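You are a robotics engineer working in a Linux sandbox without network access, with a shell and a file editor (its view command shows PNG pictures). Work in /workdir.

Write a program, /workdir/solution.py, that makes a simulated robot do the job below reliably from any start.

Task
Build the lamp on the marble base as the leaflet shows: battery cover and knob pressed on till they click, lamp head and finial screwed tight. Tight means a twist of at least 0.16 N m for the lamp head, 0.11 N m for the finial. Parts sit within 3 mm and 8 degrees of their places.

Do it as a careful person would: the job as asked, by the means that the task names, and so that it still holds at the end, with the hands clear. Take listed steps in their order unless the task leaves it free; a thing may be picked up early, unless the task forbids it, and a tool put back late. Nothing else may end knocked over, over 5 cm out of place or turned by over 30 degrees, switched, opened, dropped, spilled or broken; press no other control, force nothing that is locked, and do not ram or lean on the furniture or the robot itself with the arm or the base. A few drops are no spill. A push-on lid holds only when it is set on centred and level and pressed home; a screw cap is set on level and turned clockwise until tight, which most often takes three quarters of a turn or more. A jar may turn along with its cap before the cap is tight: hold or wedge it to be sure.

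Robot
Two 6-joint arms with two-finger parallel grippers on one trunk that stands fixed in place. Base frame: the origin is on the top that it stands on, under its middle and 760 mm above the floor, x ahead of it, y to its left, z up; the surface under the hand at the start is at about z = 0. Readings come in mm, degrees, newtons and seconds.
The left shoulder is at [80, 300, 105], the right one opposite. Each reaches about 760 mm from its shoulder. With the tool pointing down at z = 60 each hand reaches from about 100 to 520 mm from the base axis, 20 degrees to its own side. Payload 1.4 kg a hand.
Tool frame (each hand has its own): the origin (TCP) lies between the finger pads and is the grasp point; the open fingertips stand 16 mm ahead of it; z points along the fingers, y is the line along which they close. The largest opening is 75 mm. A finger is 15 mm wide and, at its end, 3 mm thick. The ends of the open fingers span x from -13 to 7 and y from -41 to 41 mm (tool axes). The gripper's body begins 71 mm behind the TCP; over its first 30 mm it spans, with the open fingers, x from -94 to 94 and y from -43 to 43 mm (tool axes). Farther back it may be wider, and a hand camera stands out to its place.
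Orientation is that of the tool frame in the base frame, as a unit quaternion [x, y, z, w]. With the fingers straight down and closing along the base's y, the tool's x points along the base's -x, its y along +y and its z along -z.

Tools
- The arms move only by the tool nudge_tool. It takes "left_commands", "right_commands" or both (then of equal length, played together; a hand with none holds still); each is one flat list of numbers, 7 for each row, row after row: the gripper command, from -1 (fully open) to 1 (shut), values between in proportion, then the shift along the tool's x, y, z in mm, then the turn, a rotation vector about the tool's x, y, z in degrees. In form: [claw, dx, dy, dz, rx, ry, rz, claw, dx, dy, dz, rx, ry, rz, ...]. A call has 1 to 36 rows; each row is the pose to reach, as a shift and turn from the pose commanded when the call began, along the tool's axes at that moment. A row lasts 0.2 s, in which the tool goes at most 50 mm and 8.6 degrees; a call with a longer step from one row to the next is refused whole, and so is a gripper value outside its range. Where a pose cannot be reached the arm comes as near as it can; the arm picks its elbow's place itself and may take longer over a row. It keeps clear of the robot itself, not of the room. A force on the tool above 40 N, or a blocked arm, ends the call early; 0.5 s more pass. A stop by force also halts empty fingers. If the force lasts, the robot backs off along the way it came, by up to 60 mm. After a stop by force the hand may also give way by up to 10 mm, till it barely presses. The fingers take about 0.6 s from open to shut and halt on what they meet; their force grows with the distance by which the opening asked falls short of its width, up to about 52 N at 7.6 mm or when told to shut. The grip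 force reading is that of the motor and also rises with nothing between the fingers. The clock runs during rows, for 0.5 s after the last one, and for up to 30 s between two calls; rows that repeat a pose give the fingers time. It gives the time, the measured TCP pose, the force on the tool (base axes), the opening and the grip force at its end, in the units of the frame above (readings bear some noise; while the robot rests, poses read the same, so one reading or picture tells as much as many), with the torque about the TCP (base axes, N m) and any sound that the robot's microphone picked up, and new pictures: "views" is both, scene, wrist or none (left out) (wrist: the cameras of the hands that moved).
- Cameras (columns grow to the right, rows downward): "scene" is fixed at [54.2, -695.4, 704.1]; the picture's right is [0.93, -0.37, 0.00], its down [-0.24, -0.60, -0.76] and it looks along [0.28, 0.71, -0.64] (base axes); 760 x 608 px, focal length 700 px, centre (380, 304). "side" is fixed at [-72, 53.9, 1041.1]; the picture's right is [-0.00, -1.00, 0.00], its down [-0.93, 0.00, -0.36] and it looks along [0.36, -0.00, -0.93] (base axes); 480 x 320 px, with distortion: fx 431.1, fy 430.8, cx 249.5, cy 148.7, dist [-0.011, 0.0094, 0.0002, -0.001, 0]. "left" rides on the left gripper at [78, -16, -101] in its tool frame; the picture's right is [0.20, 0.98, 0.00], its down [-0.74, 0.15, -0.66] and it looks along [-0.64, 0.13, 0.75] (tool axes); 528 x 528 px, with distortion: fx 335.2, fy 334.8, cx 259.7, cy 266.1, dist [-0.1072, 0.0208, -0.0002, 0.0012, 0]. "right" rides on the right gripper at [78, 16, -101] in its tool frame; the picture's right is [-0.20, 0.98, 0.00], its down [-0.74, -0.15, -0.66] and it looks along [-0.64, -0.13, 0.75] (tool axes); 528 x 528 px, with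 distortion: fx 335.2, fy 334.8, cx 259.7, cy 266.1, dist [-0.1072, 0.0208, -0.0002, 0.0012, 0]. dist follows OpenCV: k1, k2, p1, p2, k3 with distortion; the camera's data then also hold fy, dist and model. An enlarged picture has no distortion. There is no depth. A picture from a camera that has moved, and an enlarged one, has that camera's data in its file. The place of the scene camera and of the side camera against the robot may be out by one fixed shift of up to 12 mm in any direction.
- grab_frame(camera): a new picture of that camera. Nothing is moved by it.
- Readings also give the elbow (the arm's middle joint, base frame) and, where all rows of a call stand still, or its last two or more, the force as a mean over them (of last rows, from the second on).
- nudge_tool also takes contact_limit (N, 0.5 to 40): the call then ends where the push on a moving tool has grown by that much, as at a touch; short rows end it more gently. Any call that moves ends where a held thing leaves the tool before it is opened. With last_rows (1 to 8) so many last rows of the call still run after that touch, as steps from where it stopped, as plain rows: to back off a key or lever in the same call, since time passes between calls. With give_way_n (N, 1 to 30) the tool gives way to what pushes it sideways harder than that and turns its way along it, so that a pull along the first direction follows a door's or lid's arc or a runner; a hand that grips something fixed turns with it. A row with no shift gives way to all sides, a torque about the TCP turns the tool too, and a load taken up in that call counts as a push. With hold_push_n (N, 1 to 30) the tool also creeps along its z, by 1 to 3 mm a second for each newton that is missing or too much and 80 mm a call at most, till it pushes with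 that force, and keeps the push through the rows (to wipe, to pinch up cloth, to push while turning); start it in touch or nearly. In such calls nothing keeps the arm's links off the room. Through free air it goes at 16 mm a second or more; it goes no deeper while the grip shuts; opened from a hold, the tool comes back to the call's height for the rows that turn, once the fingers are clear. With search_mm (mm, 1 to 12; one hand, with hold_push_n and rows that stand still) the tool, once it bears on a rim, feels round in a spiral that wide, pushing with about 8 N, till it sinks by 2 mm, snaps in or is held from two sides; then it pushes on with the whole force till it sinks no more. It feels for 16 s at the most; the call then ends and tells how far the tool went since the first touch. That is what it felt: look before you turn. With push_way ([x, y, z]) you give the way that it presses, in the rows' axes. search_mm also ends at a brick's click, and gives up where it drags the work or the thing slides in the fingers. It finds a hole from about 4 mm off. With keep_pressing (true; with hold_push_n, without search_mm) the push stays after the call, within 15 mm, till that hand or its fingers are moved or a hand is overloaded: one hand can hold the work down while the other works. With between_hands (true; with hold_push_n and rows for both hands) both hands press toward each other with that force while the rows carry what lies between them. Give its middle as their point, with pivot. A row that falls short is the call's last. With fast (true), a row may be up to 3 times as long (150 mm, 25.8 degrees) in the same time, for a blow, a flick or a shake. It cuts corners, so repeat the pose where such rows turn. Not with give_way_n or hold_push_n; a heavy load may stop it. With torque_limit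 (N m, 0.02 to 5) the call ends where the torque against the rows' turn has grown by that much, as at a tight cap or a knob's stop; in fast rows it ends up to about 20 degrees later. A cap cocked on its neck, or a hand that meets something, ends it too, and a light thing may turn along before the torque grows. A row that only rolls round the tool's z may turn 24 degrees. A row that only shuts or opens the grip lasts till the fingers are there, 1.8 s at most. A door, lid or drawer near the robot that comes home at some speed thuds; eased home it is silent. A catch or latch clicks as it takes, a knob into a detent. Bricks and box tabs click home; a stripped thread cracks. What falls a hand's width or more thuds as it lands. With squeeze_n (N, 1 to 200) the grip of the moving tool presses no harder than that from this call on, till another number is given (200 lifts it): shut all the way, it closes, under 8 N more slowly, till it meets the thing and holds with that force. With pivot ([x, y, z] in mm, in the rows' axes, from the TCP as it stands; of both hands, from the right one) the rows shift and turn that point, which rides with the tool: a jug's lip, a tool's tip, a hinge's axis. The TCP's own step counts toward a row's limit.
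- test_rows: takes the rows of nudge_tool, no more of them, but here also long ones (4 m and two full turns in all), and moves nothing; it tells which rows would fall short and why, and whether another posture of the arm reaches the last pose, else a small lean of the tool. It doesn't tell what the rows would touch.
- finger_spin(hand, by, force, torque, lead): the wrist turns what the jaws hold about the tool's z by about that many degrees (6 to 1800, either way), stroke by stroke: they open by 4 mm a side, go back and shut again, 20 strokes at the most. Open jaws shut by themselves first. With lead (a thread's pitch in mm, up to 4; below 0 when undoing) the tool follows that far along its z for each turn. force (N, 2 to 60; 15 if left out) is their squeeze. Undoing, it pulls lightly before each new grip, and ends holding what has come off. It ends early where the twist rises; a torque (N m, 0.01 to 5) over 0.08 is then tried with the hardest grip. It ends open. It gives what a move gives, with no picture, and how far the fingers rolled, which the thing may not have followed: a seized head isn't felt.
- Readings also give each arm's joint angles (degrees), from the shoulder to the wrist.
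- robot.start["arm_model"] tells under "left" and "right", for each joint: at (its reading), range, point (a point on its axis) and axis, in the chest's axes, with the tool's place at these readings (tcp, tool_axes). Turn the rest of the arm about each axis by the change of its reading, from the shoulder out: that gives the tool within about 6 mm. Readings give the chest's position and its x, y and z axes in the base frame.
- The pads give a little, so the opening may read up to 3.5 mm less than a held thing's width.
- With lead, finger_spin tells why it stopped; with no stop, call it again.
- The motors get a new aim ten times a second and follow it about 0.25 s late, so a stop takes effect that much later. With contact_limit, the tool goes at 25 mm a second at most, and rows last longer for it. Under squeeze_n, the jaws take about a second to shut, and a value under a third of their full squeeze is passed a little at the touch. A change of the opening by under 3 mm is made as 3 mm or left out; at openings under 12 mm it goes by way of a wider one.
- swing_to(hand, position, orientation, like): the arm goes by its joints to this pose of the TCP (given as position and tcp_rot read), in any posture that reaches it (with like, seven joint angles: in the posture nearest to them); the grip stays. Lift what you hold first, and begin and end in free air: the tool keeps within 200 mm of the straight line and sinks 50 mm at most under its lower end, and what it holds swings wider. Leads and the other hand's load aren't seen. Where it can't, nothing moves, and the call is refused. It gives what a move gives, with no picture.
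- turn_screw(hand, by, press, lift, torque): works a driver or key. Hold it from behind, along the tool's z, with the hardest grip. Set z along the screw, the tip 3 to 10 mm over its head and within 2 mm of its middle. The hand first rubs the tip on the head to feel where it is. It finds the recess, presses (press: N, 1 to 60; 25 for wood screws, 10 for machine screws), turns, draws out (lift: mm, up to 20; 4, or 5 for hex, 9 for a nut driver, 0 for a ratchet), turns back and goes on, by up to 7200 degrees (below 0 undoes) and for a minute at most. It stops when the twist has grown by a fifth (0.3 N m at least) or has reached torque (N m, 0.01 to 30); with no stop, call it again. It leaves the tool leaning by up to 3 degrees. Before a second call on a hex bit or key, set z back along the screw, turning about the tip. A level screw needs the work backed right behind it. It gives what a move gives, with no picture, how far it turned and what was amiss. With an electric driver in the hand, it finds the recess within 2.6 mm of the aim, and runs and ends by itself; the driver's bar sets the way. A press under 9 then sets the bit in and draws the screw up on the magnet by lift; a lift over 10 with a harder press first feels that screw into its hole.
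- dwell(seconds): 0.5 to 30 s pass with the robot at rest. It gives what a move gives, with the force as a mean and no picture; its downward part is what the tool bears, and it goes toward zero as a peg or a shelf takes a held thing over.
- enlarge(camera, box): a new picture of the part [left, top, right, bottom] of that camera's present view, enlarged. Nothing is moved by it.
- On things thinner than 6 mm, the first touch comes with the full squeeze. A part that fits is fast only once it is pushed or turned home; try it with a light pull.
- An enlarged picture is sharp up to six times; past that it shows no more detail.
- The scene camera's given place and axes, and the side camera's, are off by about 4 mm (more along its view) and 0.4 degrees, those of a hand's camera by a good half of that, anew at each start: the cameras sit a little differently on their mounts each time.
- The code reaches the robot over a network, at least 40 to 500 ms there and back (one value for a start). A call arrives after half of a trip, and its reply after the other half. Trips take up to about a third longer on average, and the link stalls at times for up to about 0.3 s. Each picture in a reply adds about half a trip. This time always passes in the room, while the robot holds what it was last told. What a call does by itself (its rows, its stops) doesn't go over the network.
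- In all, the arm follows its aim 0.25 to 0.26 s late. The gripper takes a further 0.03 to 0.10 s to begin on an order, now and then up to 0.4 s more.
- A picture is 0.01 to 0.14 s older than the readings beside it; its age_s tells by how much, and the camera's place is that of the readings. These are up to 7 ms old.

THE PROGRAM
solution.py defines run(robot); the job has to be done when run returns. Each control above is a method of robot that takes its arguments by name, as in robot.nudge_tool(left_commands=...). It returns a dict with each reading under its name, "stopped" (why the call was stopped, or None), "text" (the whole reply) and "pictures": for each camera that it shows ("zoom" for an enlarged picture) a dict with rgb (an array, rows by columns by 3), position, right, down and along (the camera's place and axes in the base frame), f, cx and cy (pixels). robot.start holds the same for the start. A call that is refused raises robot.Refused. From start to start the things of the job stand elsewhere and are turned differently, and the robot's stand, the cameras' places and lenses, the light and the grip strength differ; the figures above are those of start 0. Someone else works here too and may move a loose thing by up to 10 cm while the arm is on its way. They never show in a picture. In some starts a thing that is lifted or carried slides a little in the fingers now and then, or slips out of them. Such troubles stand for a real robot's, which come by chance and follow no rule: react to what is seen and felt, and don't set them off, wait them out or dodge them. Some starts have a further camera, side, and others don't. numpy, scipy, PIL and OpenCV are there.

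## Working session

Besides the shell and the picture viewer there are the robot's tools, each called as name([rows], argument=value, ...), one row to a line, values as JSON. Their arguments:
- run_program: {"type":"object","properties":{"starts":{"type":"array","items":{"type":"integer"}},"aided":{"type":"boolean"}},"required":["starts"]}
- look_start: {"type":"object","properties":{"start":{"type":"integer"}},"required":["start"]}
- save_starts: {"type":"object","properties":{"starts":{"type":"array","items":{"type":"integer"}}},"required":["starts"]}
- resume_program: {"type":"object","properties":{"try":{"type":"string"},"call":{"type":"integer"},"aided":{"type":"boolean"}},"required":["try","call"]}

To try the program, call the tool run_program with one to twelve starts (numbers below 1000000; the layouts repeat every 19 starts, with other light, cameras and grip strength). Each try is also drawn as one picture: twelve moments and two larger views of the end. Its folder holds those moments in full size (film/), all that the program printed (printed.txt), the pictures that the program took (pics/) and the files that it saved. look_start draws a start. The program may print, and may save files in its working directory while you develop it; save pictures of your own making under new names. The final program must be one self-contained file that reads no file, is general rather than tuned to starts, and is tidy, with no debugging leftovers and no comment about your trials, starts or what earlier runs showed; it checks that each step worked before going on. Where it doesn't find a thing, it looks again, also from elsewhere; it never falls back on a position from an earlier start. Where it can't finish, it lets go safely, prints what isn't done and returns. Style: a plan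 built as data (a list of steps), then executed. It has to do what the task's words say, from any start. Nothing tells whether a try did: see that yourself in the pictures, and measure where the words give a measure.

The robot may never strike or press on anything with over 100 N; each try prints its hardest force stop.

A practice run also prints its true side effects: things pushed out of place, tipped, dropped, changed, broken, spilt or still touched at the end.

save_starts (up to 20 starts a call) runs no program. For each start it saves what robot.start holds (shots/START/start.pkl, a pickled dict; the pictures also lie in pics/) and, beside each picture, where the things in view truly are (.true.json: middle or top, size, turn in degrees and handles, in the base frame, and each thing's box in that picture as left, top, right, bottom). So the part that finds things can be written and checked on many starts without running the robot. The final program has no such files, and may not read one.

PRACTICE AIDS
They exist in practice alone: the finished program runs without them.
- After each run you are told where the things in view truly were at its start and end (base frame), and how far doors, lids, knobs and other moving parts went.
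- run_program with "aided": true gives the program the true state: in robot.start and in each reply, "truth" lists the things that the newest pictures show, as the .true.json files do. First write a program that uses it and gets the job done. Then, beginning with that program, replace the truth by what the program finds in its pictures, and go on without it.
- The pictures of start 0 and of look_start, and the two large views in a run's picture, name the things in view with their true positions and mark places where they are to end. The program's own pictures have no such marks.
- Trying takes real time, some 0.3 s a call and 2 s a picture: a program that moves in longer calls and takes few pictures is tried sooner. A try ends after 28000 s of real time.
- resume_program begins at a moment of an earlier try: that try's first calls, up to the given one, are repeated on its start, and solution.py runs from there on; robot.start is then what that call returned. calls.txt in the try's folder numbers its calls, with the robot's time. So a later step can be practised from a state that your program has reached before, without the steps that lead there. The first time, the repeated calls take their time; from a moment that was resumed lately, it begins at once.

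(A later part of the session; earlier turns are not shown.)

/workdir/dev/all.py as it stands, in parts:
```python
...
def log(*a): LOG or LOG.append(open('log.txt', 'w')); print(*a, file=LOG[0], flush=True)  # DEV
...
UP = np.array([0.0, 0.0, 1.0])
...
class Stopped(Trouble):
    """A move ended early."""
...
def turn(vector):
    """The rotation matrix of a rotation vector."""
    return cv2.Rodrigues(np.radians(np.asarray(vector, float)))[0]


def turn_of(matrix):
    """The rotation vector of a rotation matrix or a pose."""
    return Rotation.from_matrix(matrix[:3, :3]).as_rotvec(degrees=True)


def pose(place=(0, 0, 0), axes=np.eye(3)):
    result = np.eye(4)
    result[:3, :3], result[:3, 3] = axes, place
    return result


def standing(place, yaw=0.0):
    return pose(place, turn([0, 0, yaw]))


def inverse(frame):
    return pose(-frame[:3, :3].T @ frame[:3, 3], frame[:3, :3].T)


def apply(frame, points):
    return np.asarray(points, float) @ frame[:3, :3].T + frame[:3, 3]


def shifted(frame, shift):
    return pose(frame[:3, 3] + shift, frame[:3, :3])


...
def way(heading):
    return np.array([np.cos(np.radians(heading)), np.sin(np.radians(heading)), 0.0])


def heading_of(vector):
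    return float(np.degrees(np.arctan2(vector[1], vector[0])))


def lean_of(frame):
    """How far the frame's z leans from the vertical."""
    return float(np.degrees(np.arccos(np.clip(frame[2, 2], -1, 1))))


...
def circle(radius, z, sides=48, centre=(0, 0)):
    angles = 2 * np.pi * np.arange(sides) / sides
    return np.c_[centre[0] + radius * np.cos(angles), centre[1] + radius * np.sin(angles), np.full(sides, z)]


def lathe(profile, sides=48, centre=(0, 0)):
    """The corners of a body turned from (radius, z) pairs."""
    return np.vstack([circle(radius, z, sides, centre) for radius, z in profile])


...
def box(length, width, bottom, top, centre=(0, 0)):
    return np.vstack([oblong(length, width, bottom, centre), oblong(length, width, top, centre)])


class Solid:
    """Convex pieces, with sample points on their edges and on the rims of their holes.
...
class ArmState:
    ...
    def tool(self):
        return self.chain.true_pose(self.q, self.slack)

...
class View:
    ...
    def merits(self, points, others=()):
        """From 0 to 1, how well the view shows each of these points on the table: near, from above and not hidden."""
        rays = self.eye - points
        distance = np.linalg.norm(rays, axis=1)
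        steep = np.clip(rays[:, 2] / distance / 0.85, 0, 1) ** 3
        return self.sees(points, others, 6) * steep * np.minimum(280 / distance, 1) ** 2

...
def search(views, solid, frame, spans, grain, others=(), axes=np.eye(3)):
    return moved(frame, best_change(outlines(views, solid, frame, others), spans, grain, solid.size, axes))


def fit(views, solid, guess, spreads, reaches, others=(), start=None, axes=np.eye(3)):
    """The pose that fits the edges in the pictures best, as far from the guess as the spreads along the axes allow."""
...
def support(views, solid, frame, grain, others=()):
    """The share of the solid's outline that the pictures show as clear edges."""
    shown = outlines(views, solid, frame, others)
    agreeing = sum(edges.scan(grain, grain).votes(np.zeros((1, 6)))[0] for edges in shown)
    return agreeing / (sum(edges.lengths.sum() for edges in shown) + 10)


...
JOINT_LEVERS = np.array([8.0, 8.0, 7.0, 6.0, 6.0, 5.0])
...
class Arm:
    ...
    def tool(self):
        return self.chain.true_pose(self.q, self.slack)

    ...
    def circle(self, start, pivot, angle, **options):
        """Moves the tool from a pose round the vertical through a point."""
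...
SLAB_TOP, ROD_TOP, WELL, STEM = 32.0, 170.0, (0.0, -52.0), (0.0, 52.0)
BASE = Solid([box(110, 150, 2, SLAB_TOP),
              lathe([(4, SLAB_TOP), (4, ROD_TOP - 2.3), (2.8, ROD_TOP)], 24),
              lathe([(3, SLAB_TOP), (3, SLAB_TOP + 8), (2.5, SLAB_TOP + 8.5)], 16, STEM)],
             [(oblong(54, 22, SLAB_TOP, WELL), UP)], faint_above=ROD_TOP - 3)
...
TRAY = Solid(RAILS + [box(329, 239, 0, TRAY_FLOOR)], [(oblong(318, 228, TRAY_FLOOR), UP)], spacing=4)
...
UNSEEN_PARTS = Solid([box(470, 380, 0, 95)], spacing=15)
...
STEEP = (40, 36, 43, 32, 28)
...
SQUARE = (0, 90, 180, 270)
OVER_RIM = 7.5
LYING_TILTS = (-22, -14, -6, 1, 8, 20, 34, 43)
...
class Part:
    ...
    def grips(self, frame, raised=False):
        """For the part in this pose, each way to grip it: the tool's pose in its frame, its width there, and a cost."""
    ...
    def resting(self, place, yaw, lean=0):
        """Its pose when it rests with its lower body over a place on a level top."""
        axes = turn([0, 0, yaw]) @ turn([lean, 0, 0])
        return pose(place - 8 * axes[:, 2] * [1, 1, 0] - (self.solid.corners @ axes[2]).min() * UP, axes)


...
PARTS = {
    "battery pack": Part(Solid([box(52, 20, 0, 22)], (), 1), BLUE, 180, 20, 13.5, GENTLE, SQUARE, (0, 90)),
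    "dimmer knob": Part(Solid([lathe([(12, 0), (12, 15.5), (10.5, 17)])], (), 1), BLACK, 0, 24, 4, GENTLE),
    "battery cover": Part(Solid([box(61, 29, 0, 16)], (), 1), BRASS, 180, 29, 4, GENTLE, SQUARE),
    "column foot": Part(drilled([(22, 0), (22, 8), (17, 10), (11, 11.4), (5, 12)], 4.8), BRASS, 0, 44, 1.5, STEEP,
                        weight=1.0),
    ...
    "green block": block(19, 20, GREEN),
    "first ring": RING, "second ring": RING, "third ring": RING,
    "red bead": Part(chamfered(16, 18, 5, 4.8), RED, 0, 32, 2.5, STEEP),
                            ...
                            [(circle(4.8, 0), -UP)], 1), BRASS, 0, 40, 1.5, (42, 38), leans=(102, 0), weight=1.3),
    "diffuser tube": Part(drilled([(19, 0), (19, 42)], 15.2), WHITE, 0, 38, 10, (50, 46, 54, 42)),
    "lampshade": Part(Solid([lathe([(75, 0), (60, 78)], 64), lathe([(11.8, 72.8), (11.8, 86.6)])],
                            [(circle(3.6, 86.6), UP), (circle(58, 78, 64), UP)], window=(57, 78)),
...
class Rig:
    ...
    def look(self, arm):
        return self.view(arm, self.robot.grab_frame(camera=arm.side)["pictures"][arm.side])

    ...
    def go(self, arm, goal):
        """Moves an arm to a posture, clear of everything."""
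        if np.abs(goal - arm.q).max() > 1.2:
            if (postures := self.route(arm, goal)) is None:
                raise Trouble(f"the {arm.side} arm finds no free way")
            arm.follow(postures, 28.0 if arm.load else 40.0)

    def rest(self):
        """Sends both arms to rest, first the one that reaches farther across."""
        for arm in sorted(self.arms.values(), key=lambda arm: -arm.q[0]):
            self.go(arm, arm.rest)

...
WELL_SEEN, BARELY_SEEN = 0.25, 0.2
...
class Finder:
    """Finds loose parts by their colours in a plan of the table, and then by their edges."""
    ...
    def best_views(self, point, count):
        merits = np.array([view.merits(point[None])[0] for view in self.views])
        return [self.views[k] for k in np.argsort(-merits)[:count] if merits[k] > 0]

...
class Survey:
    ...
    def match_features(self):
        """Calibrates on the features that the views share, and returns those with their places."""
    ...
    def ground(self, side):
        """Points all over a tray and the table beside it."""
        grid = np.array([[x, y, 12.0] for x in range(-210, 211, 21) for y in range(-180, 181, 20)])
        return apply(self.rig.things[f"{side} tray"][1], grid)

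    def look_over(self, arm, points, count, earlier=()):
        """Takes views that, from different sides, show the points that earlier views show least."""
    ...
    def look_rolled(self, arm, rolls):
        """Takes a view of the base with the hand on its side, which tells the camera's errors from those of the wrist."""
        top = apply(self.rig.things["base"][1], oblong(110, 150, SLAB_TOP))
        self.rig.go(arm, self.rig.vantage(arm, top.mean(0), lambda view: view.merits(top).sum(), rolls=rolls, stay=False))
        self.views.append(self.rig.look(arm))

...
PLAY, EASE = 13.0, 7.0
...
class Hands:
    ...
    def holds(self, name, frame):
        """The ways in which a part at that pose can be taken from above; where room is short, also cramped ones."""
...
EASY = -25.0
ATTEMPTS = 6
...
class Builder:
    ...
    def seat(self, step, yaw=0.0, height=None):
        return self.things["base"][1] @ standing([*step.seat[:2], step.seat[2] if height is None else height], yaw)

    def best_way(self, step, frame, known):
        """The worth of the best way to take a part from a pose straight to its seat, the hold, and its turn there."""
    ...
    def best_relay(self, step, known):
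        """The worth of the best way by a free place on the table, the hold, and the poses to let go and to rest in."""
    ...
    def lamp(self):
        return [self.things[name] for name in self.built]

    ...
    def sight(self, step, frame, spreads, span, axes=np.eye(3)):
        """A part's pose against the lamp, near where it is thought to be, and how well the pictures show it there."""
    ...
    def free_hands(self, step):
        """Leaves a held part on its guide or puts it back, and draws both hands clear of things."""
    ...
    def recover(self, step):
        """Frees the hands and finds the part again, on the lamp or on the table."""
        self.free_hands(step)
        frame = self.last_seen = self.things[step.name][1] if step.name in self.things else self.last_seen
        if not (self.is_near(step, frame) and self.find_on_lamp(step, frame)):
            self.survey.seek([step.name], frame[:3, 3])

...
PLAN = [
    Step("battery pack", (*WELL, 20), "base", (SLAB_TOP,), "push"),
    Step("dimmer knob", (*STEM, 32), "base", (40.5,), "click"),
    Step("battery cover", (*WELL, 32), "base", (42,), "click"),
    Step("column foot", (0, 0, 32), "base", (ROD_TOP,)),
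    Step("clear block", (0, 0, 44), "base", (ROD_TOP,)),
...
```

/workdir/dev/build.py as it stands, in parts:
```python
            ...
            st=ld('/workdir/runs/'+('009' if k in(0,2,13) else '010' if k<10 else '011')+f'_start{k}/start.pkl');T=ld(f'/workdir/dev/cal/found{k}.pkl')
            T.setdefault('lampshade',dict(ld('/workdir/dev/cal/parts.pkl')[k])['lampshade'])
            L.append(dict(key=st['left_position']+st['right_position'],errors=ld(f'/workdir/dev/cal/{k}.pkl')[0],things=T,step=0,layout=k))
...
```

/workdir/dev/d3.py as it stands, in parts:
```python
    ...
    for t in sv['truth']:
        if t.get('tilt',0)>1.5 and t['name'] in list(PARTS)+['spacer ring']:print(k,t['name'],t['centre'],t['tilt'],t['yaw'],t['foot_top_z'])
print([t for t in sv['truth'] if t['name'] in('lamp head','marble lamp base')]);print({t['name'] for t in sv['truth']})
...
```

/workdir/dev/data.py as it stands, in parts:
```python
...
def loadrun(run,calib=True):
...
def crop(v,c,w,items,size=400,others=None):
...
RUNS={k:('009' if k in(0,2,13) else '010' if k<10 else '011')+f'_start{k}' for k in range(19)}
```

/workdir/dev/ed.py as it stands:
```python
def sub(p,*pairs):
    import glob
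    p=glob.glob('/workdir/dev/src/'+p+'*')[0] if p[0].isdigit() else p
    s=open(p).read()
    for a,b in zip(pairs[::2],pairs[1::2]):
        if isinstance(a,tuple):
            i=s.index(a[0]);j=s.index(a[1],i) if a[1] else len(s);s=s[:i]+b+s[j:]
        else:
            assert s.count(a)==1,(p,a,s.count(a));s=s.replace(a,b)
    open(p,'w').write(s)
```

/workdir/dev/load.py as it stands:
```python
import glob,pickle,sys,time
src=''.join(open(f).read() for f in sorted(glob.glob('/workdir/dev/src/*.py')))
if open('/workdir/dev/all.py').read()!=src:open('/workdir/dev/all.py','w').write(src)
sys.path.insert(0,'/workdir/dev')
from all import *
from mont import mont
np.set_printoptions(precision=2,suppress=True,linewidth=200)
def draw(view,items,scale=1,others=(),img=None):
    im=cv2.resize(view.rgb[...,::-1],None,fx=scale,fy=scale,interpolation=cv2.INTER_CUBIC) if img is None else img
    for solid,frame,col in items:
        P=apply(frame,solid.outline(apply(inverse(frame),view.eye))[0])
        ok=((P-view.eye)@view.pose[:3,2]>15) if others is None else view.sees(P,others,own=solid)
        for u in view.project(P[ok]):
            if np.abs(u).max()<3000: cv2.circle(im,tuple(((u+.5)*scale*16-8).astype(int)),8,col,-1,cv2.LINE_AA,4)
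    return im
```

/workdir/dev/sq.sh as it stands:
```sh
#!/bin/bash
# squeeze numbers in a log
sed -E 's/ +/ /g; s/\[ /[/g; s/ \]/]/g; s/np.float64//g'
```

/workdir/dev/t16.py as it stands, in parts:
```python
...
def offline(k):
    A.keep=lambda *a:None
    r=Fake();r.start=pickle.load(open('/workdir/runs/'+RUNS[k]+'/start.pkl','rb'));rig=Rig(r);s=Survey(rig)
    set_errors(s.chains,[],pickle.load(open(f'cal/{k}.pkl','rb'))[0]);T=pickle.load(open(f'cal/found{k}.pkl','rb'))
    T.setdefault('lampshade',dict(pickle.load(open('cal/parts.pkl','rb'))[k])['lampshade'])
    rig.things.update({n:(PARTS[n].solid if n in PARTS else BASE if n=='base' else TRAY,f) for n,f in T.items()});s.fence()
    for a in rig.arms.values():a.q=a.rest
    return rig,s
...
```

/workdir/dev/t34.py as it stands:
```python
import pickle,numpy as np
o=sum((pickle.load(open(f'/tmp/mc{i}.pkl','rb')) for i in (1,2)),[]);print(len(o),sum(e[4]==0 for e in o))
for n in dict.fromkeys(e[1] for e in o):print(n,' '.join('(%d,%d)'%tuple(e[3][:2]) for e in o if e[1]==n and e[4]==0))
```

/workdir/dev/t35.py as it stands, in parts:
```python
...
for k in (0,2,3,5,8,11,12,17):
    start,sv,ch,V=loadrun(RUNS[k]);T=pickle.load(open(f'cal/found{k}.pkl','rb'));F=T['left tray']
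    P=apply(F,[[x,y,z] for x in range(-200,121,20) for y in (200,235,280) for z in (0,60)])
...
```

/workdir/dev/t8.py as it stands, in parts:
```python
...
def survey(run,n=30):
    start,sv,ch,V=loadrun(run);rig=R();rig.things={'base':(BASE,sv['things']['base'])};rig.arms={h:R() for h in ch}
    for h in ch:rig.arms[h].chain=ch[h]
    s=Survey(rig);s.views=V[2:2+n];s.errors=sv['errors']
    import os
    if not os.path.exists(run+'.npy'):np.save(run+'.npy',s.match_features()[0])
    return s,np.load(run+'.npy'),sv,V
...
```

View /workdir/dev/m.jpg

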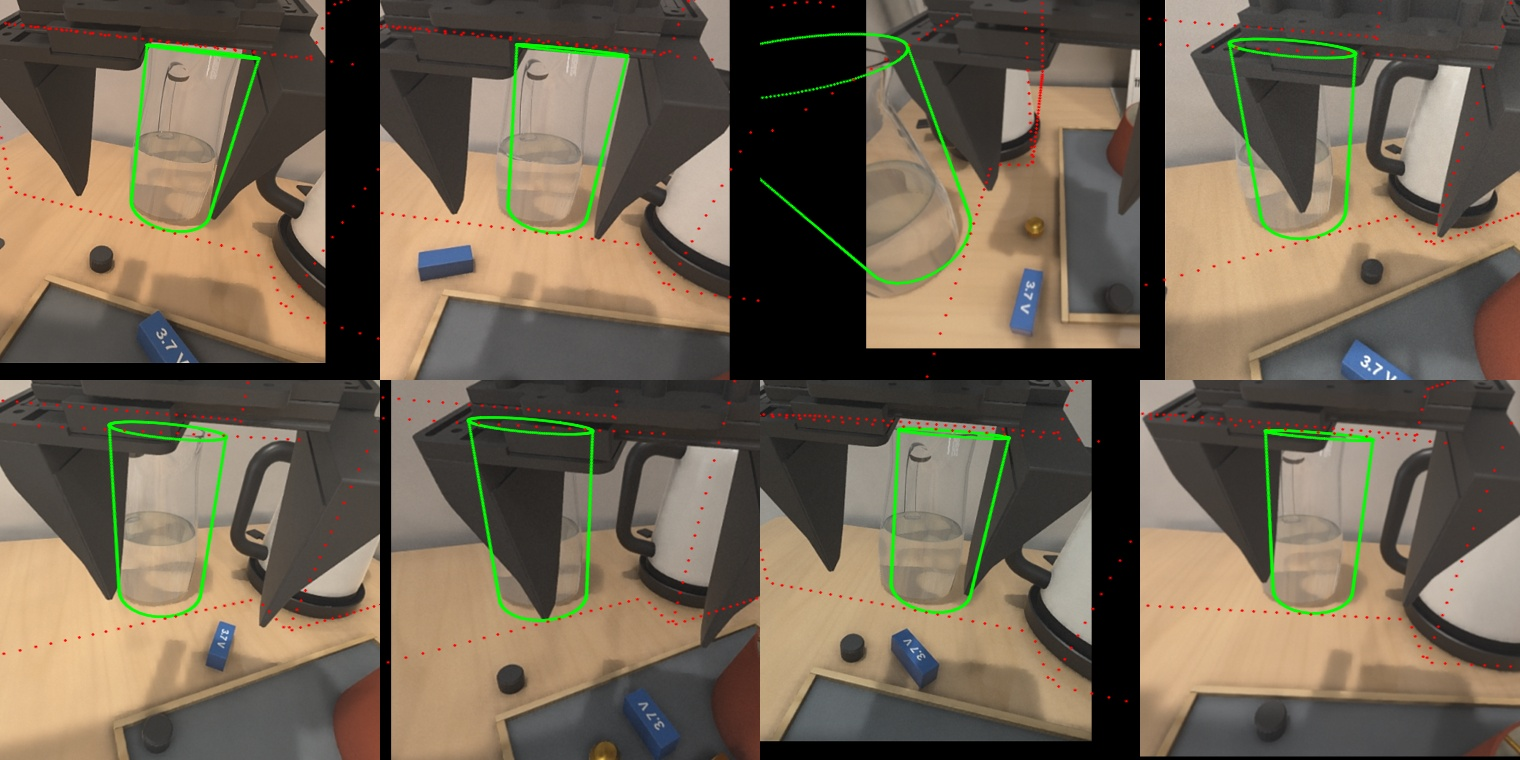

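```bash
cd /workdir/dev; export OMP_NUM_THREADS=1; cat > p_.py <<'EOF'
from ed import sub
sub('50',
('PAST_TRAY = {', 'UNSEEN_PARTS'), '''KETTLE_ROOM = np.array([[x, y, z] for x, y in ((58, 190), (85, 165), (460, 165), (460, 400), (0, 400), (15, 280))
                        for z in (0, 270)])
JUG_ROOM = np.vstack([lathe([(64, 0), (64, 85), (55, 215)], 16, (x, 299)) for x in (-92, -64)])
PAST_TRAY = {"left": Solid([KETTLE_ROOM, JUG_ROOM], spacing=15),
             "right": Solid([box(700, 200, 0, 100, (0, -360))], spacing=15)}
''')
sub('52',
'LYING_TILTS = (-22, -14, -6, 1, 8, 20, 34, 43)', 'ANY_TILT = (-22, -14, -6, 1, 8, 20, 34, 43)',
('    def grips(self', '        corners, belly'), '''    def grips(self, frame, raised=False, awkward=False):
        """For the part in this pose, each way to grip it: the tool's pose in its frame, its width there, and a cost.

        Awkward grips have any tilt, and take a box near its end."""
        if lean_of(frame) < 40:
            for (rank, tilt), heading in itertools.product(enumerate(ANY_TILT[::-1] if awkward else self.tilts), self.headings):
                width = np.ptp(self.solid.corners @ way(heading + 90)) if self.period else self.width
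                short = ((self.solid.corners @ way(heading)).max() / 2 + 1) * (awkward and self.headings == SQUARE)
                grip = shifted(self.grip(heading, tilt, max(self.tips, OVER_RIM * raised)), -short * way(heading))
                yield grip, width, rank + (width - self.width) / 6
            return
''',
'else (0, 180), LYING_TILTS)', 'else (0, 180), ANY_TILT)')
sub('70',
'SQUEEZE = 18.0\n', '''SQUEEZE = 18.0
# The kinds of grip, the best first: the fingers' play, whether it is raised over a rim, whether it is awkward, its cost.
GRIP_KINDS = [(PLAY, False, False, 0), (EASE, False, False, 4), (PLAY, True, False, 7), (EASE, True, False, 11),
              (EASE, False, True, 20), (EASE, True, True, 27)]
''',
'for play, raised, extra in ((PLAY, False, 0), (EASE, False, 4), (PLAY, True, 7), (EASE, True, 11)):', 'for play, *kind, extra in GRIP_KINDS:',
'.grips(frame, raised))', '.grips(frame, *kind))')
sub('58',
'def sightings(self, part):', 'def sightings(self, part, leans):',
'for lean in part.leans:', 'for lean in leans:',
'[:len(part.leans)]', '[:len(leans)]',
'def find(self, names):', 'def find(self, names, toppled=False):',
'''        seen = [(sure, part, frame) for part in dict.fromkeys(PARTS[name] for name in names) for sure, frame in self.sightings(part)]''',
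'''        seen = [(sure, part, frame) for part in dict.fromkeys(PARTS[name] for name in names)
                for sure, frame in self.sightings(part, part.leans + part.falls * toppled)]''')
sub('52', '''    weight: float''', '''    falls: tuple = ()           # further ones, after a fall
    weight: float''',
'(50, 46, 54, 42))', '(50, 46, 54, 42), falls=(90,))', '(47, 44, 50, 40))', '(47, 44, 50, 40), falls=(90,))',
'BRASS, 0, 24, 1.5, STEEP)', 'BRASS, 0, 24, 1.5, STEEP, falls=(90,))')
sub('60', 'Finder(things, views).find(names)', 'Finder(things, views).find(names, toppled=True)')
EOF
python3 p_.py; cat > t36.py <<'EOF'
from t16 import *
o=sum((pickle.load(open(f'/tmp/mc{i}.pkl','rb')) for i in (1,2)),[])
cases=[e for e in o if e[4]==0]
rg=np.random.default_rng(1)
for k in (0,4,9):
    T=offline(k)[0].things
    for n in ('diffuser tube','finial','second ring'):
        f=PARTS[n].resting(T[n][1][:3,3],rg.uniform(0,360),90);cases.append((k,n,f,[0,heading_of(f[:3,2])],0))
for k,name,f,m,_ in cases[int(sys.argv[1])::2]:
    rig,s=offline(k);b=Builder(rig,s);T=b.things;t0=time.time()
    for step in PLAN:
        if step.name==name:break
        T[step.name]=PARTS[step.name].solid,b.seat(step)
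    T[name]=PARTS[name].solid,f;known={};out=''
    for _ in range(3):
        w=b.best_way(step,T[name][1],known)[0];r=b.best_relay(step,known) if w<EASY else [-np.inf];out+=' way %.0f relay %.0f'%(w,r[0])
        if r[0]<=w:break
        T[name]=PARTS[name].solid,r[3]
    print(name[:7],'(%d,%d)'%tuple(m[:2]),len(b.hands.holds(name,f)),out.replace(' relay -inf',''),'%.0fs'%(time.time()-t0),flush=True)
EOF
(python3 t36.py 0 > a.txt & python3 t36.py 1 >b.txt; wait); sort a.txt b.txt
```

```text
battery (-130,394) 4  way -22 2s
battery (-139,426) 2  way -33 relay -30 way -15 11s
battery (-243,426) 13  way -inf relay -23 way -15 12s
battery (-251,347) 4  way -inf relay -23 way -15 9s
battery (-26,411) 4  way -25 2s
battery (-278,354) 0  way -inf 5s
battery (-281,337) 0  way -inf 5s
battery (-294,359) 0  way -inf 5s
diffuse (0,-108) 16  way -11 2s
dimmer  (-143,428) 4  way -17 9s
dimmer  (-205,432) 4  way -19 3s
dimmer  (-220,282) 0  way -inf 27s
dimmer  (-226,271) 0  way -inf 26s
dimmer  (-229,353) 6  way -41 relay -34 way -14 41s
dimmer  (-229,436) 29  way -13 3s
dimmer  (-230,432) 19  way -14 3s
dimmer  (-244,292) 0  way -inf 26s
dimmer  (-255,278) 0  way -inf 25s
dimmer  (-27,446) 4  way -18 9s
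dimmer  (-92,443) 4  way -17 6s
finial (-129,437) 6  way -17 4s
finial (-234,314) 0  way -inf 18s
finial (0,-107) 10  way -20 2s
finial (0,57) 0  way -inf 2s
lamp he (3,-443) 0  way -inf 3s
second  (0,62) 7  way -9 1sTraceback (most recent call last):
  File "/workdir/dev/t36.py", line 16, in <module>
    w=b.best_way(step,T[name][1],known)[0];r=b.best_relay(step,known) if w<EASY else [-np.inf];out+=' way %.0f relay %.0f'%(w,r[0])
      ~~~~~~~~~~^^^^^^^^^^^^^^^^^^^^^^^
  File "/workdir/dev/all.py", line 1667, in best_way
    ways = itertools.starmap(whole, itertools.product(self.hands.holds(step.name, frame), yaws))
                                                      ~~~~~~~~~~~~~~~~^^^^^^^^^^^^^^^^^^
  File "/workdir/dev/all.py", line 1505, in holds
    for arm, (grip, width, cost) in itertools.product(self.rig.arms.values(), PARTS[name].grips(frame, *kind)):
                                    ~~~~~~~~~~~~~~~~~^^^^^^^^^^^^^^^^^^^^^^^^^^^^^^^^^^^^^^^^^^^^^^^^^^^^^^^^^
  File "/workdir/dev/all.py", line 966, in grips
    short = ((self.solid.corners @ way(heading)).max() / 2 + 1) * (awkward and self.headings == SQUARE)
                                                                               ^^^^^^^^^^^^^^^^^^^^^^^
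ValueError: operands could not be broadcast together with shapes (8,) (4,) 
```

```bash
cd /workdir/dev; export OMP_NUM_THREADS=1; sed -i 's/self.headings == SQUARE/self.headings is SQUARE/' src/52_parts.py; python3 t36.py 0 2>&1 | tail -9; sed -n '/^def relate/,$p' src/35_fit.py; sed -n '/^def search/,/^def fit/p' src/35_fit.py | head -40; cat ../runs/020*/log.txt | grep "cameras" | sed -E 's/.*\] \[//; s/np.float64//g; s/[]()]//g' | awk -F, '{m=0;for(i=1;i<=NF;i++)if($i>m)m=$i; print int(m*20)/20}' | sort -n | uniq -c | tr '\n' ' '
```

```text
finial (-222,278) 0  way -inf 18s
first r (-276,-317) 0  way -inf 19s
column  (-231,-246) 0  way -inf 20s
battery (-183,450) 4  way -36 relay -31 way -15 17s
diffuse (0,94) 14  way -10 2s
second  (0,-38) 4  way -10 1s
finial (0,22) 15  way -15 2s
diffuse (0,-152) 0  way -inf 3s
second  (0,107) 10  way -11 1s
def relate(views, solid, guess, spreads, known, focus, span, axes=np.eye(3)):
    """The pose of a solid against known ones, above all near the focus; they set each view's camera right on the way."""
    cameras, along, starts = [view.pose for view in views], np.kron(np.eye(2), axes), []
    for view in views:
        for things, reach in ((known + [(solid, guess)], 9), (known, 6)):
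            if shown := [edges for thing in things for edges in outlines([view], *thing, known + [(solid, guess)])]:
                change = best_change(shown, [reach, reach, 0, 0, 0, 0], reach / 15, 1, view.pose[:3, :3])
                view.pose = shifted(view.pose, -change[:3])
        starts.append(search([view], solid, guess, [span, span, 0, 0, 0, 0], 0.5, known, view.pose[:3, :3]))
    values = np.concatenate([np.zeros(6)] + [np.r_[view.eye - camera[:3, 3], 0, 0, 0] for view, camera in zip(views, cameras)])
    spreads = np.r_[np.maximum(spreads, 1e-3), np.tile([1.5, 1.5, 1.5, 0.3, 0.3, 0.3], len(views))]
    for reach in (1.2, 0.9, 0.6):
        own = [edges.seek(reach) for view, start in zip(views, starts) for edges in outlines([view], solid, start, known)]
        rest = [edges.seek(reach) for thing in known for edges in outlines(views, *thing, known + [(solid, starts[0])])]

        def misses(values):
            for view, camera, error in zip(views, cameras, values[6:].reshape(-1, 6)):
                view.pose = shifted(turned(camera, error[3:], focus), error[:3])
            frame = moved(guess, along @ values[:6])
            return np.concatenate([edges.misses(frame) for edges in own] + [edges.misses(edges.frame) for edges in rest])

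        if not own:
            raise Trouble("a thing is not in the picture")
        nearness = [np.exp(-np.linalg.norm(apply(edges.frame, edges.points) - focus, axis=1) / 50) for edges in rest]
        worth = np.concatenate([edges.strength for edges in own] + [edges.strength * near for edges, near in zip(rest, nearness)])
        values = refine(misses, spreads, [10 * reach], values, 50 * worth)
        values = refine(misses, spreads, [reach, reach / 3, reach / 4], values, 0.1 * worth)
        starts = [moved(guess, along @ values[:6])] * len(views)
    log('    cameras', *values[6:].reshape(-1, 6)[:, :3], [round(sum(e.strength.sum() for e in rest if e.view is v) / (1 + sum(e.lengths.sum() for e in rest if e.view is v)), 2) for v in views])  # DEV
    return starts[0]


def support(views, solid, frame, grain, others=()):
    """The share of the solid's outline that the pictures show as clear edges."""
    shown = outlines(views, solid, frame, others)
    agreeing = sum(edges.scan(grain, grain).votes(np.zeros((1, 6)))[0] for edges in shown)
    return agreeing / (sum(edges.lengths.sum() for edges in shown) + 10)
def search(views, solid, frame, spans, grain, others=(), axes=np.eye(3)):
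    return moved(frame, best_change(outlines(views, solid, frame, others), spans, grain, solid.size, axes))


def fit(views, solid, guess, spreads, reaches, others=(), start=None, axes=np.eye(3)):
     14 0.35      11 0.45      34 0.5      89 0.55     130 0.6      75 0.65      26 0.7      16 0.75       5 0.8       2 0.85 
```

```bash
cd /workdir/dev; export OMP_NUM_THREADS=1; cat > t37.py <<'EOF'
from t16 import *
out=''
for k in range(19):
    rig,s=offline(k);b=Builder(rig,s);T=b.things
    for step in PLAN[:13]:T[step.name]=PARTS[step.name].solid,b.seat(step)
    step=PLAN[13];P=PARTS[step.name];f=standing(T[step.name][1][:3,3],heading_of(T['left tray'][1][:3,0]));r=[]
    for P.period in (0,120):
        P.grips=(lambda P:lambda frame,*k:[(P.grip(h,t),24,r) for r,t in enumerate(P.tilts) for h in range(0,360,10)])(P)
        w,h,yaw=b.best_way(step,f,{});r.append('%.0f%s'%(w,h and h.arm.side[0]))
    out+=f' {k}:'+'/'.join(r)
print(out)
EOF
python3 t37.py; python3 - <<'EOF'
import cv2,glob
f=sorted(glob.glob('/workdir/runs/020_start114/pics/*.png'))
a=[cv2.imread(x)[::-1,::-1] for x in (f[5],f[11])]
b=cv2.imread('/workdir/runs/020_start130/v199.jpg')[::-1,::-1]
import numpy as np
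cv2.imwrite('/workdir/dev/m.jpg',np.hstack([cv2.resize(x,(640,640),interpolation=cv2.INTER_CUBIC) for x in (b,a[0])]))
EOF
sed -n '/^class Solid/,/^def clearance/p' src/10_solids.py | head -70
```

```text
 0:-9l/-10l 1:-9l/-11l 2:-9l/-10l 3:-9l/-10l 4:-9l/-10l 5:-9l/-10l 6:-9l/-10l 7:-9l/-10l 8:-9l/-10l 9:-8l/-10l 10:-9l/-10l 11:-9l/-10l 12:-9l/-10l 13:-10l/-11l 14:-9l/-10l 15:-9l/-10l 16:-9l/-10l 17:-9l/-10l 18:-9l/-10l
class Solid:
    """Convex pieces, with sample points on their edges and on the rims of their holes.

    With a window, given by its radius and its height, the first piece is hollow and open at the top."""

    def __init__(self, pieces, rims=(), spacing=1.5, faint_above=np.inf, window=None):
        self.corners, self.window = np.vstack(pieces), window
        self.radius = np.linalg.norm(self.corners[:, :2], axis=1).max()
        self.height = self.corners[:, 2].max()
        self.size = np.linalg.norm(self.corners, axis=1).mean()
        self.faces, edges = [], []
        for corners in pieces:
            hull = ConvexHull(corners)
            self.faces.append(np.unique(hull.equations.round(5), axis=0))
            for face, neighbours in enumerate(hull.neighbors):
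                for opposite, other in enumerate(neighbours):
                    normals = hull.equations[[face, other], :3]
                    if other > face and normals[0] @ normals[1] < 0.9999:
                        start, end = corners[np.delete(hull.simplices[face], opposite)]
                        forward = np.cross(*normals) @ (end - start) > 0
                        edges.append((start, end, *(normals if forward else normals[::-1])))
        for rim, normal in rims:
            for start, end, facing in zip(rim, np.roll(rim, 1, axis=0), np.broadcast_to(normal, rim.shape)):
                edges.append((start, end, facing, np.zeros(3)))
        samples = []
        for start, end, left, right in edges:
            count = max(1, round(np.linalg.norm(end - start) / spacing))
            samples += [(start + (end - start) * (k + 0.5) / count, (end - start) / count, left, right)
                        for k in range(count)]
        self.points, self.runs, self.left, self.right = np.array(samples).transpose(1, 0, 2)
        self.sharp, self.plain = (self.left * self.right).sum(1) < 0.93, self.points[:, 2] < faint_above
        probes = np.vstack([self.corners, self.points])
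        self.probes = probes[np.unique(np.rint(probes / 4), axis=0, return_index=True)[1]]
        self.middle = (self.corners.min(0) + self.corners.max(0)) / 2
        self.bound = np.linalg.norm(self.corners - self.middle, axis=1).max()

    def outline(self, eye):
        """The samples that an eye in the solid's own frame sees as edges, and the way that they run."""
        rays = eye - self.points
        left, right = (rays * self.left).sum(1) > 0, (rays * self.right).sum(1) > 0
        shown = np.flatnonzero(((left != right) | (left & self.sharp)) & self.plain)
        shown = shown[~self.hides(self.points[shown], eye, -0.2)]
        upper = np.where(left & right, self.left[:, 2] >= self.right[:, 2], left)[shown]
        return self.points[shown], self.runs[shown] * np.where(upper, 1, -1)[:, None]

    def hides(self, points, eye, margin):
        """Whether the solid, grown by the margin, lies between each point and the eye."""
        hidden = np.zeros(len(points), bool)
        for faces in self.faces:
            start = points @ faces[:, :3].T + faces[:, 3] - margin
            rate = (eye - points) @ faces[:, :3].T + 1e-9
            crossing = -start / rate
            enters = np.where(rate < 0, crossing, 0).max(1)
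            leaves = np.where(rate > 0, crossing, 1).min(1)
            hidden |= np.maximum(enters, 0) < np.minimum(leaves, 1)
            if self.window and faces is self.faces[0] and eye[2] > self.window[1]:
                passing = points + (eye - points) * (self.window[1] - points[:, 2:]) / (eye[2] - points[:, 2:] + 1e-9)
                hidden &= np.maximum(np.hypot(*passing.T[:2]), np.hypot(*points.T[:2])) > self.window[0]
        return hidden

    def distance(self, points):
        """A lower bound of each point's distance from the solid."""
        return np.min([(points @ faces[:, :3].T + faces[:, 3]).max(1) for faces in self.faces], axis=0)


def lowest(bodies):
    return min(apply(frame, solid.corners)[:, 2].min() for solid, frame in bodies)


def clearance(bodies, obstacles, enough=30.0):
```

View /workdir/dev/m.jpg

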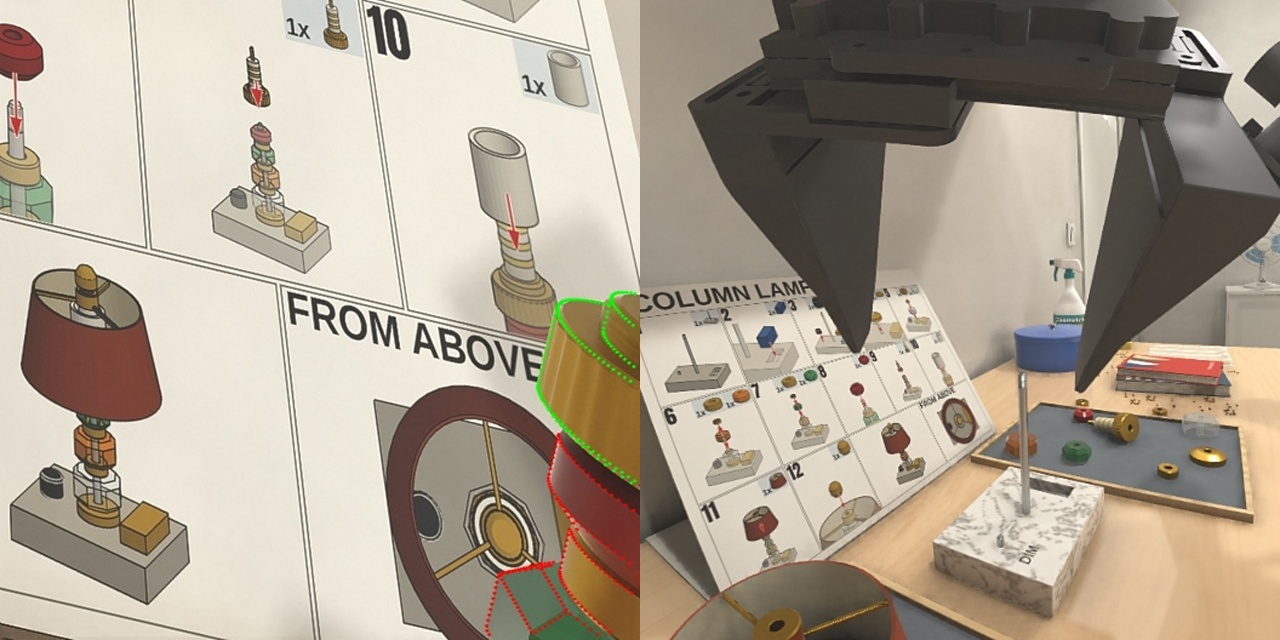

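```bash
cd /workdir/dev; export OMP_NUM_THREADS=1; cat > p_.py <<'EOF'
from ed import sub
sub('52',
'''    weight: float = 0.4         # in N
''', '''    weight: float = 0.4         # in N
    marks: Solid = None         # what tells how it is turned, where its outline does not
''',
'''                width = np.ptp(self.solid.corners @ way(heading + 90)) if self.period else self.width
                short = ((self.solid.corners @ way(heading)).max() / 2 + 1) * (awkward and self.headings is SQUARE)
''', '''                length, width = np.ptp(self.solid.corners @ turn(heading * UP), axis=0)[:2]
                short, width = (awkward * (length / 4 + 1), width) if self.headings is SQUARE else (0, self.width)
''',
'RUST, 0, 24, 79, (62, 58, 66), weight=0.8)', 'RUST, 120, 24, 79, (62, 58, 66), weight=0.8, marks=SPOKES)',
'PARTS = {', '''SPOKES = Solid([box(42, 3, 75, 76.5, (35, 0)) @ turn([0, 0, yaw]) for yaw in (0, 120, 240)])
PARTS = {''')
sub('58',
'''                period = part.period or (360 if lean else 1)''', '''                period = 1 if part.marks else part.period or (360 if lean else 1)''',
'''    def by_label(self''', '''    def by_marks(self, part, frame):
        """The pose, turned about its own axis, in which the pictures show the part's marks."""
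        views = self.best_views(apply(frame, part.marks.middle), 10)
        _ = [round(support(views, part.marks, frame @ standing((0, 0, 0), yaw), 1.5), 2) for yaw in range(0, 120, 2)]; log('  marks', max(_), np.sort(_)[-8])  # DEV
        return max((frame @ standing((0, 0, 0), yaw) for yaw in range(part.period)),
                   key=lambda frame: support(views, part.marks, frame, 1.5))

    def by_label(self''',
'''                frame = self.by_label(part, frame) if name == "battery pack" else frame
''', '''                if part.marks:
                    frame = self.by_marks(part, frame)
                elif name == "battery pack":
                    frame = self.by_label(part, frame)
''')
sub('00', '''class Stopped(Trouble):
    """A move ended early."""
''', '''class Stopped(Trouble):
    """A move ended early."""


class LampMoved(Trouble):
    """The lamp is not where it was."""
''')
sub('60',
'''    def seek(self, names, place):''', '''    @contextlib.contextmanager
    def keeping_out(self, solid, frame):
        """Keeps the hands, for a while, out of room in which things may stand unseen."""
        self.rig.things["unseen"] = solid, frame
        try:
            yield
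        finally:
            del self.rig.things["unseen"]

    def seek_base(self):
        """Finds the base anew, around where it was, and gives the move that it has made."""
        old, views = self.rig.things["base"][1], []
        for arm in self.rig.arms.values():
            self.rig.rest()
            with self.keeping_out(UNSEEN_LAMP, old):
                views += self.look_over(arm, apply(old, np.vstack([circle(radius, SLAB_TOP, 16) for radius in (40, 90, 140)])), 3, views)
        found = [search(views, BASE, old @ standing([x, y, 0], yaw), [14, 14, 0, 0, 0, 6], 4)
                 for x, y in itertools.product(range(-100, 101, 25), repeat=2) for yaw in (-12, 0, 12)]
        frame = search(views, BASE, max(found, key=lambda frame: support(views, BASE, frame, 3)), [6, 6, 0, 0, 0, 3], 1.5)
        frame = fit(views, BASE, frame, [2, 2, 0, 0, 0, 1], [2, 1.5, 1])
        log('  base again', (frame - old)[:3, 3], turn_of(frame @ inverse(old)), support(views, BASE, frame, 1.0))  # DEV
        if support(views, BASE, frame, 1.0) < WELL_SEEN:
            raise LampMoved("the marble base is not in sight")
        return frame @ inverse(old)

    def seek(self, names, place):''',
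('            things["unseen"] = UNSEEN_PARTS, pose(points', '            names = Finder'), '''            with self.keeping_out(UNSEEN_PARTS, pose(points.mean(0) * [1, 1, 0])):
                views += self.look_over(arm, points, count, views)
''',
('            things["unseen"] = UNSEEN_PARTS, things[f"{side} tray"][1]', '        rows = self.match_features()[0]'), '''            with self.keeping_out(UNSEEN_PARTS, things[f"{side} tray"][1]):
                self.views += self.look_over(arm, self.ground(side), 9, self.views)
                for rolls in ((-115, -70), (70, 115)):
                    with contextlib.suppress(Trouble):
                        self.look_rolled(arm, rolls)
                self.rig.go(arm, arm.rest)
''',
'''            self.rig.go(arm, chosen.pop(int(np.argmin([np.linalg.norm((q - arm.q) * JOINT_LEVERS) for q in chosen]))))
            views.append(self.rig.look(arm))
''', '''            with contextlib.suppress(Trouble):
                self.rig.go(arm, chosen.pop(int(np.argmin([np.linalg.norm((q - arm.q) * JOINT_LEVERS) for q in chosen]))))
                views.append(self.rig.look(arm))
''')
sub('50', 'MAST =', 'UNSEEN_LAMP = Solid([lathe([(125, 0), (125, 190)], 12)], spacing=15)\nMAST =')
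sub('80',
'''        return seen, max(sure)
''', '''        log('    lamp seen', round(max(support(views, *thing, 0.5, self.lamp() + [(solid, seen)]) for thing in self.lamp()), 2))  # DEV
        return seen, max(sure), max(support(views, *thing, 0.5, self.lamp() + [(solid, seen)]) for thing in self.lamp())
''',
'''and how well the pictures show it there."""''', '''and how well the pictures show it and the lamp."""''',
'''        seen, sure = self.sight(step, arm.tool() @ held, [2, 2, 2, 1, 3, 1], 8, arm.tool()[:3, :3])
''', '''        seen, sure, lamp_seen = self.sight(step, arm.tool() @ held, [2, 2, 2, 1, 3, 1], 8, arm.tool()[:3, :3])
        if lamp_seen < BARELY_SEEN:
            raise LampMoved("the lamp is not where it was")
''',
'seen, sure = self.sight(step, guess', 'seen, sure, _ = self.sight(step, guess',
('    def recover(self, step):', '        frame = self.last_seen ='), '''    def recover(self, step, trouble):
        """Frees the hands and finds the part again, on the lamp or on the table."""
        self.free_hands(step)
        if isinstance(trouble, LampMoved):
            move = self.survey.seek_base()
            self.things.update({name: (solid, move @ frame) for name, (solid, frame) in zip(self.built, self.lamp())})
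''',
'''        for count in range(ATTEMPTS):
            try:
                if count:
                    self.recover(step)
''', '''        setback = None
        for _ in range(ATTEMPTS):
            try:
                if setback:
                    self.recover(step, setback)
''',
'''                print(f"{step.name}: {trouble}")
''', '''                print(f"{step.name}: {trouble}")
                setback = trouble
''')
EOF
python3 p_.py; cat > t38.py <<'EOF'
from data import *
A.log=lambda *a:print(*a,end=' ')
for k in map(int,sys.argv[1:]):
    start,sv,ch,V=loadrun(RUNS[k]);T=pickle.load(open(f'cal/found{k}.pkl','rb'))
    T={n:(BASE if n=='base' else TRAY,f) for n,f in T.items() if n not in PARTS};print(k,end='');t0=time.time()
    F=Finder(T,V);F.find(['lampshade'])
    print('rel',round((heading_of(T['lampshade'][1][:3,0])-heading_of(T['left tray'][1][:3,0])+60)%120-60) if 'lampshade' in T else [round(s[0],2) for s in F.seen])
EOF
(python3 t38.py 0 1 2 3 4 5 6 7 8 9 > a.txt & python3 t38.py 10 11 12 13 14 15 16 17 18 > b.txt; wait); cat a.txt b.txt | ./sq.sh | sed -E 's/found lampshade \[[^]]*\]//'
```

```text
0 marks 0.7 0.35  4 0 0.72 rel 0
1 marks 0.7 0.34  115 0 0.71 rel -1
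2 marks 0.65 0.36  4 0 0.69 rel 0
3 marks 0.59 0.44  113 0 0.71 rel -1
4 marks 0.63 0.38  5 0 0.73 rel 1
5 marks 0.68 0.42  4 0 0.7 rel 0
6 marks 0.63 0.37  4 0 0.7 rel -3
7 marks 0.59 0.43  117 0 0.71 rel 1
8 marks 0.54 0.41  118 0 0.59 rel -1
9 marks 0.65 0.4  7 0 0.65 rel 0
10 marks 0.66 0.44  2 0 0.69 rel 0
11 marks 0.61 0.44  6 0 0.72 rel 0
12 marks 0.64 0.43  113 0 0.71 rel 0
13 marks 0.65 0.45  6 0 0.7 rel -1
14 marks 0.6 0.43  92 0 0.71 rel -35
15 marks 0.61 0.45  5 0 0.74 rel 0
16 marks 0.21 0.2  117 0 0.26 rel -1
17 marks 0.61 0.4  5 0 0.68 rel 0
18 marks 0.62 0.42  113 0 0.75 rel 0
```

```bash
cd /workdir/dev; export OMP_NUM_THREADS=1; cat > t39.py <<'EOF'
from data import *
for k in range(19):
    start,sv,ch,V=loadrun(RUNS[k]);first={};done=set()
    for i,t in enumerate([start['truth']]+[v.truth for v in V]):
        for e in t or []:
            c=np.array(e.get('centre',e.get('top',[0,0,0])));n=e['name']
            if n in('spacer ring','lamp parts tray'):continue
            if np.abs(first.setdefault(n,c)-c).max()>1.5 and n not in done:done.add(n);print(k,i,n,first[n],c)
print('truth in views',sum(v.truth is not None for v in V))
start,sv,ch,V=loadrun(RUNS[16]);f=dict(pickle.load(open('cal/parts.pkl','rb'))[16])['lampshade']
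vs=sorted(V,key=lambda v:-v.merits(apply(f,[[0,0,40]]))[0])[:8]
print([V.index(v) for v in vs])
ims=[crop(v,apply(f,[0,0,40]),260,[(PARTS['lampshade'].solid,f,(0,255,0))],250) for v in vs]
cv2.imwrite('m.jpg',np.vstack([np.hstack(ims[:4]),np.hstack(ims[4:])]))
EOF
python3 t39.py
```

```text
0 69 diffuser tube [230. 194.  26.] [259. 186.  26.]
16 17 lampshade [414. 205.  49.] [405. 176.  49.]
truth in views 32
[0, 19, 18, 16, 6, 3, 2, 7]
```

View /workdir/dev/m.jpg

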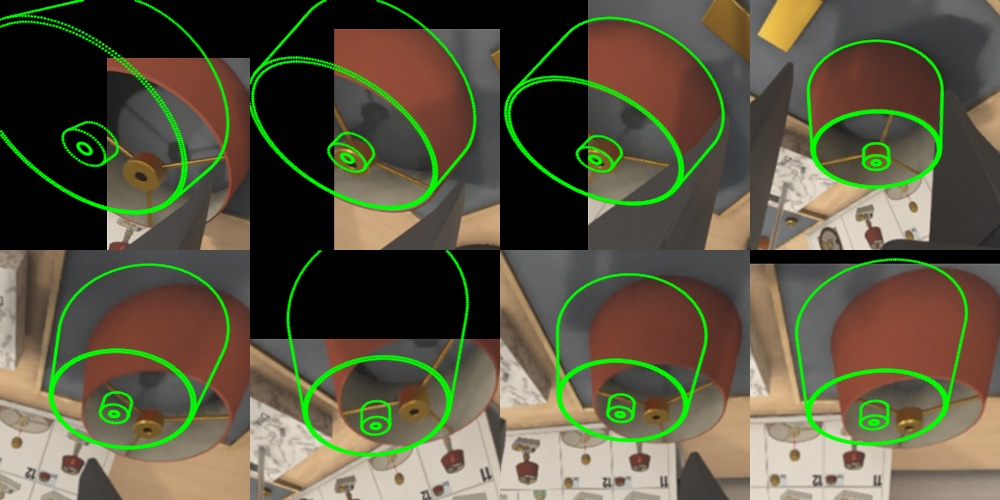

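```bash
cd /workdir/dev; export OMP_NUM_THREADS=1; sed -n '/^class Outline/,/def scan/p' src/35_fit.py; sed -n '/def merits/,/^def /p' src/30_view.py | head -16; sed -n '/^def outlines/,/^def /p' src/35_fit.py | head -5
```

```text
class Outline:
    """The edges that a placed solid should show in a view, and what the picture has beside them."""

    def __init__(self, view, solid, frame, others=(), chosen=None):
        points, runs = solid.outline(apply(inverse(frame), view.eye))
        kept = view.sees(apply(frame, points), others, own=solid)
        if chosen is not None:
            kept &= chosen(points)
        self.view, self.frame, self.points = view, frame, points[kept]
        self.pixels = view.project(apply(frame, self.points))
        runs = view.project(apply(frame, self.points + runs[kept])) - self.pixels
        self.normals = unit(runs)[:, ::-1] * [1, -1]
        self.pixel_size = np.linalg.norm(apply(frame, self.points) - view.eye, axis=1) / view.focal[0]
        self.lengths = np.linalg.norm(runs, axis=1) * self.pixel_size
        self.steps = self.heights = self.clarity = self.found = self.strength = None

    def __len__(self):
        return len(self.points)

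    def scan(self, reach, blur):
    def merits(self, points, others=()):
        """From 0 to 1, how well the view shows each of these points on the table: near, from above and not hidden."""
        rays = self.eye - points
        distance = np.linalg.norm(rays, axis=1)
        steep = np.clip(rays[:, 2] / distance / 0.85, 0, 1) ** 3
        return self.sees(points, others, 6) * steep * np.minimum(280 / distance, 1) ** 2

    def slopes(self, blur):
        """The gradients of the three tones at that blur, scaled so that a step reads its height."""
        blur = 0.8 * 1.4 ** max(0, round(np.log(blur / 0.8) / np.log(1.4)))
        if blur != self.blur:
            smooth = cv2.GaussianBlur(tones(self.rgb), (0, 0), blur)
            scale = 1.25 * np.hypot(blur, 0.8)
            self.gradients = [cv2.Sobel(smooth, -1, *order, ksize=1, scale=scale) for order in ((1, 0), (0, 1))]
            self.blur = blur
        return self.gradients
def outlines(views, solid, frame, others=(), chosen=None):
    found = [Outline(view, solid, frame, others, chosen) for view in views]
    return [outline for outline in found if len(outline) > 5]
```

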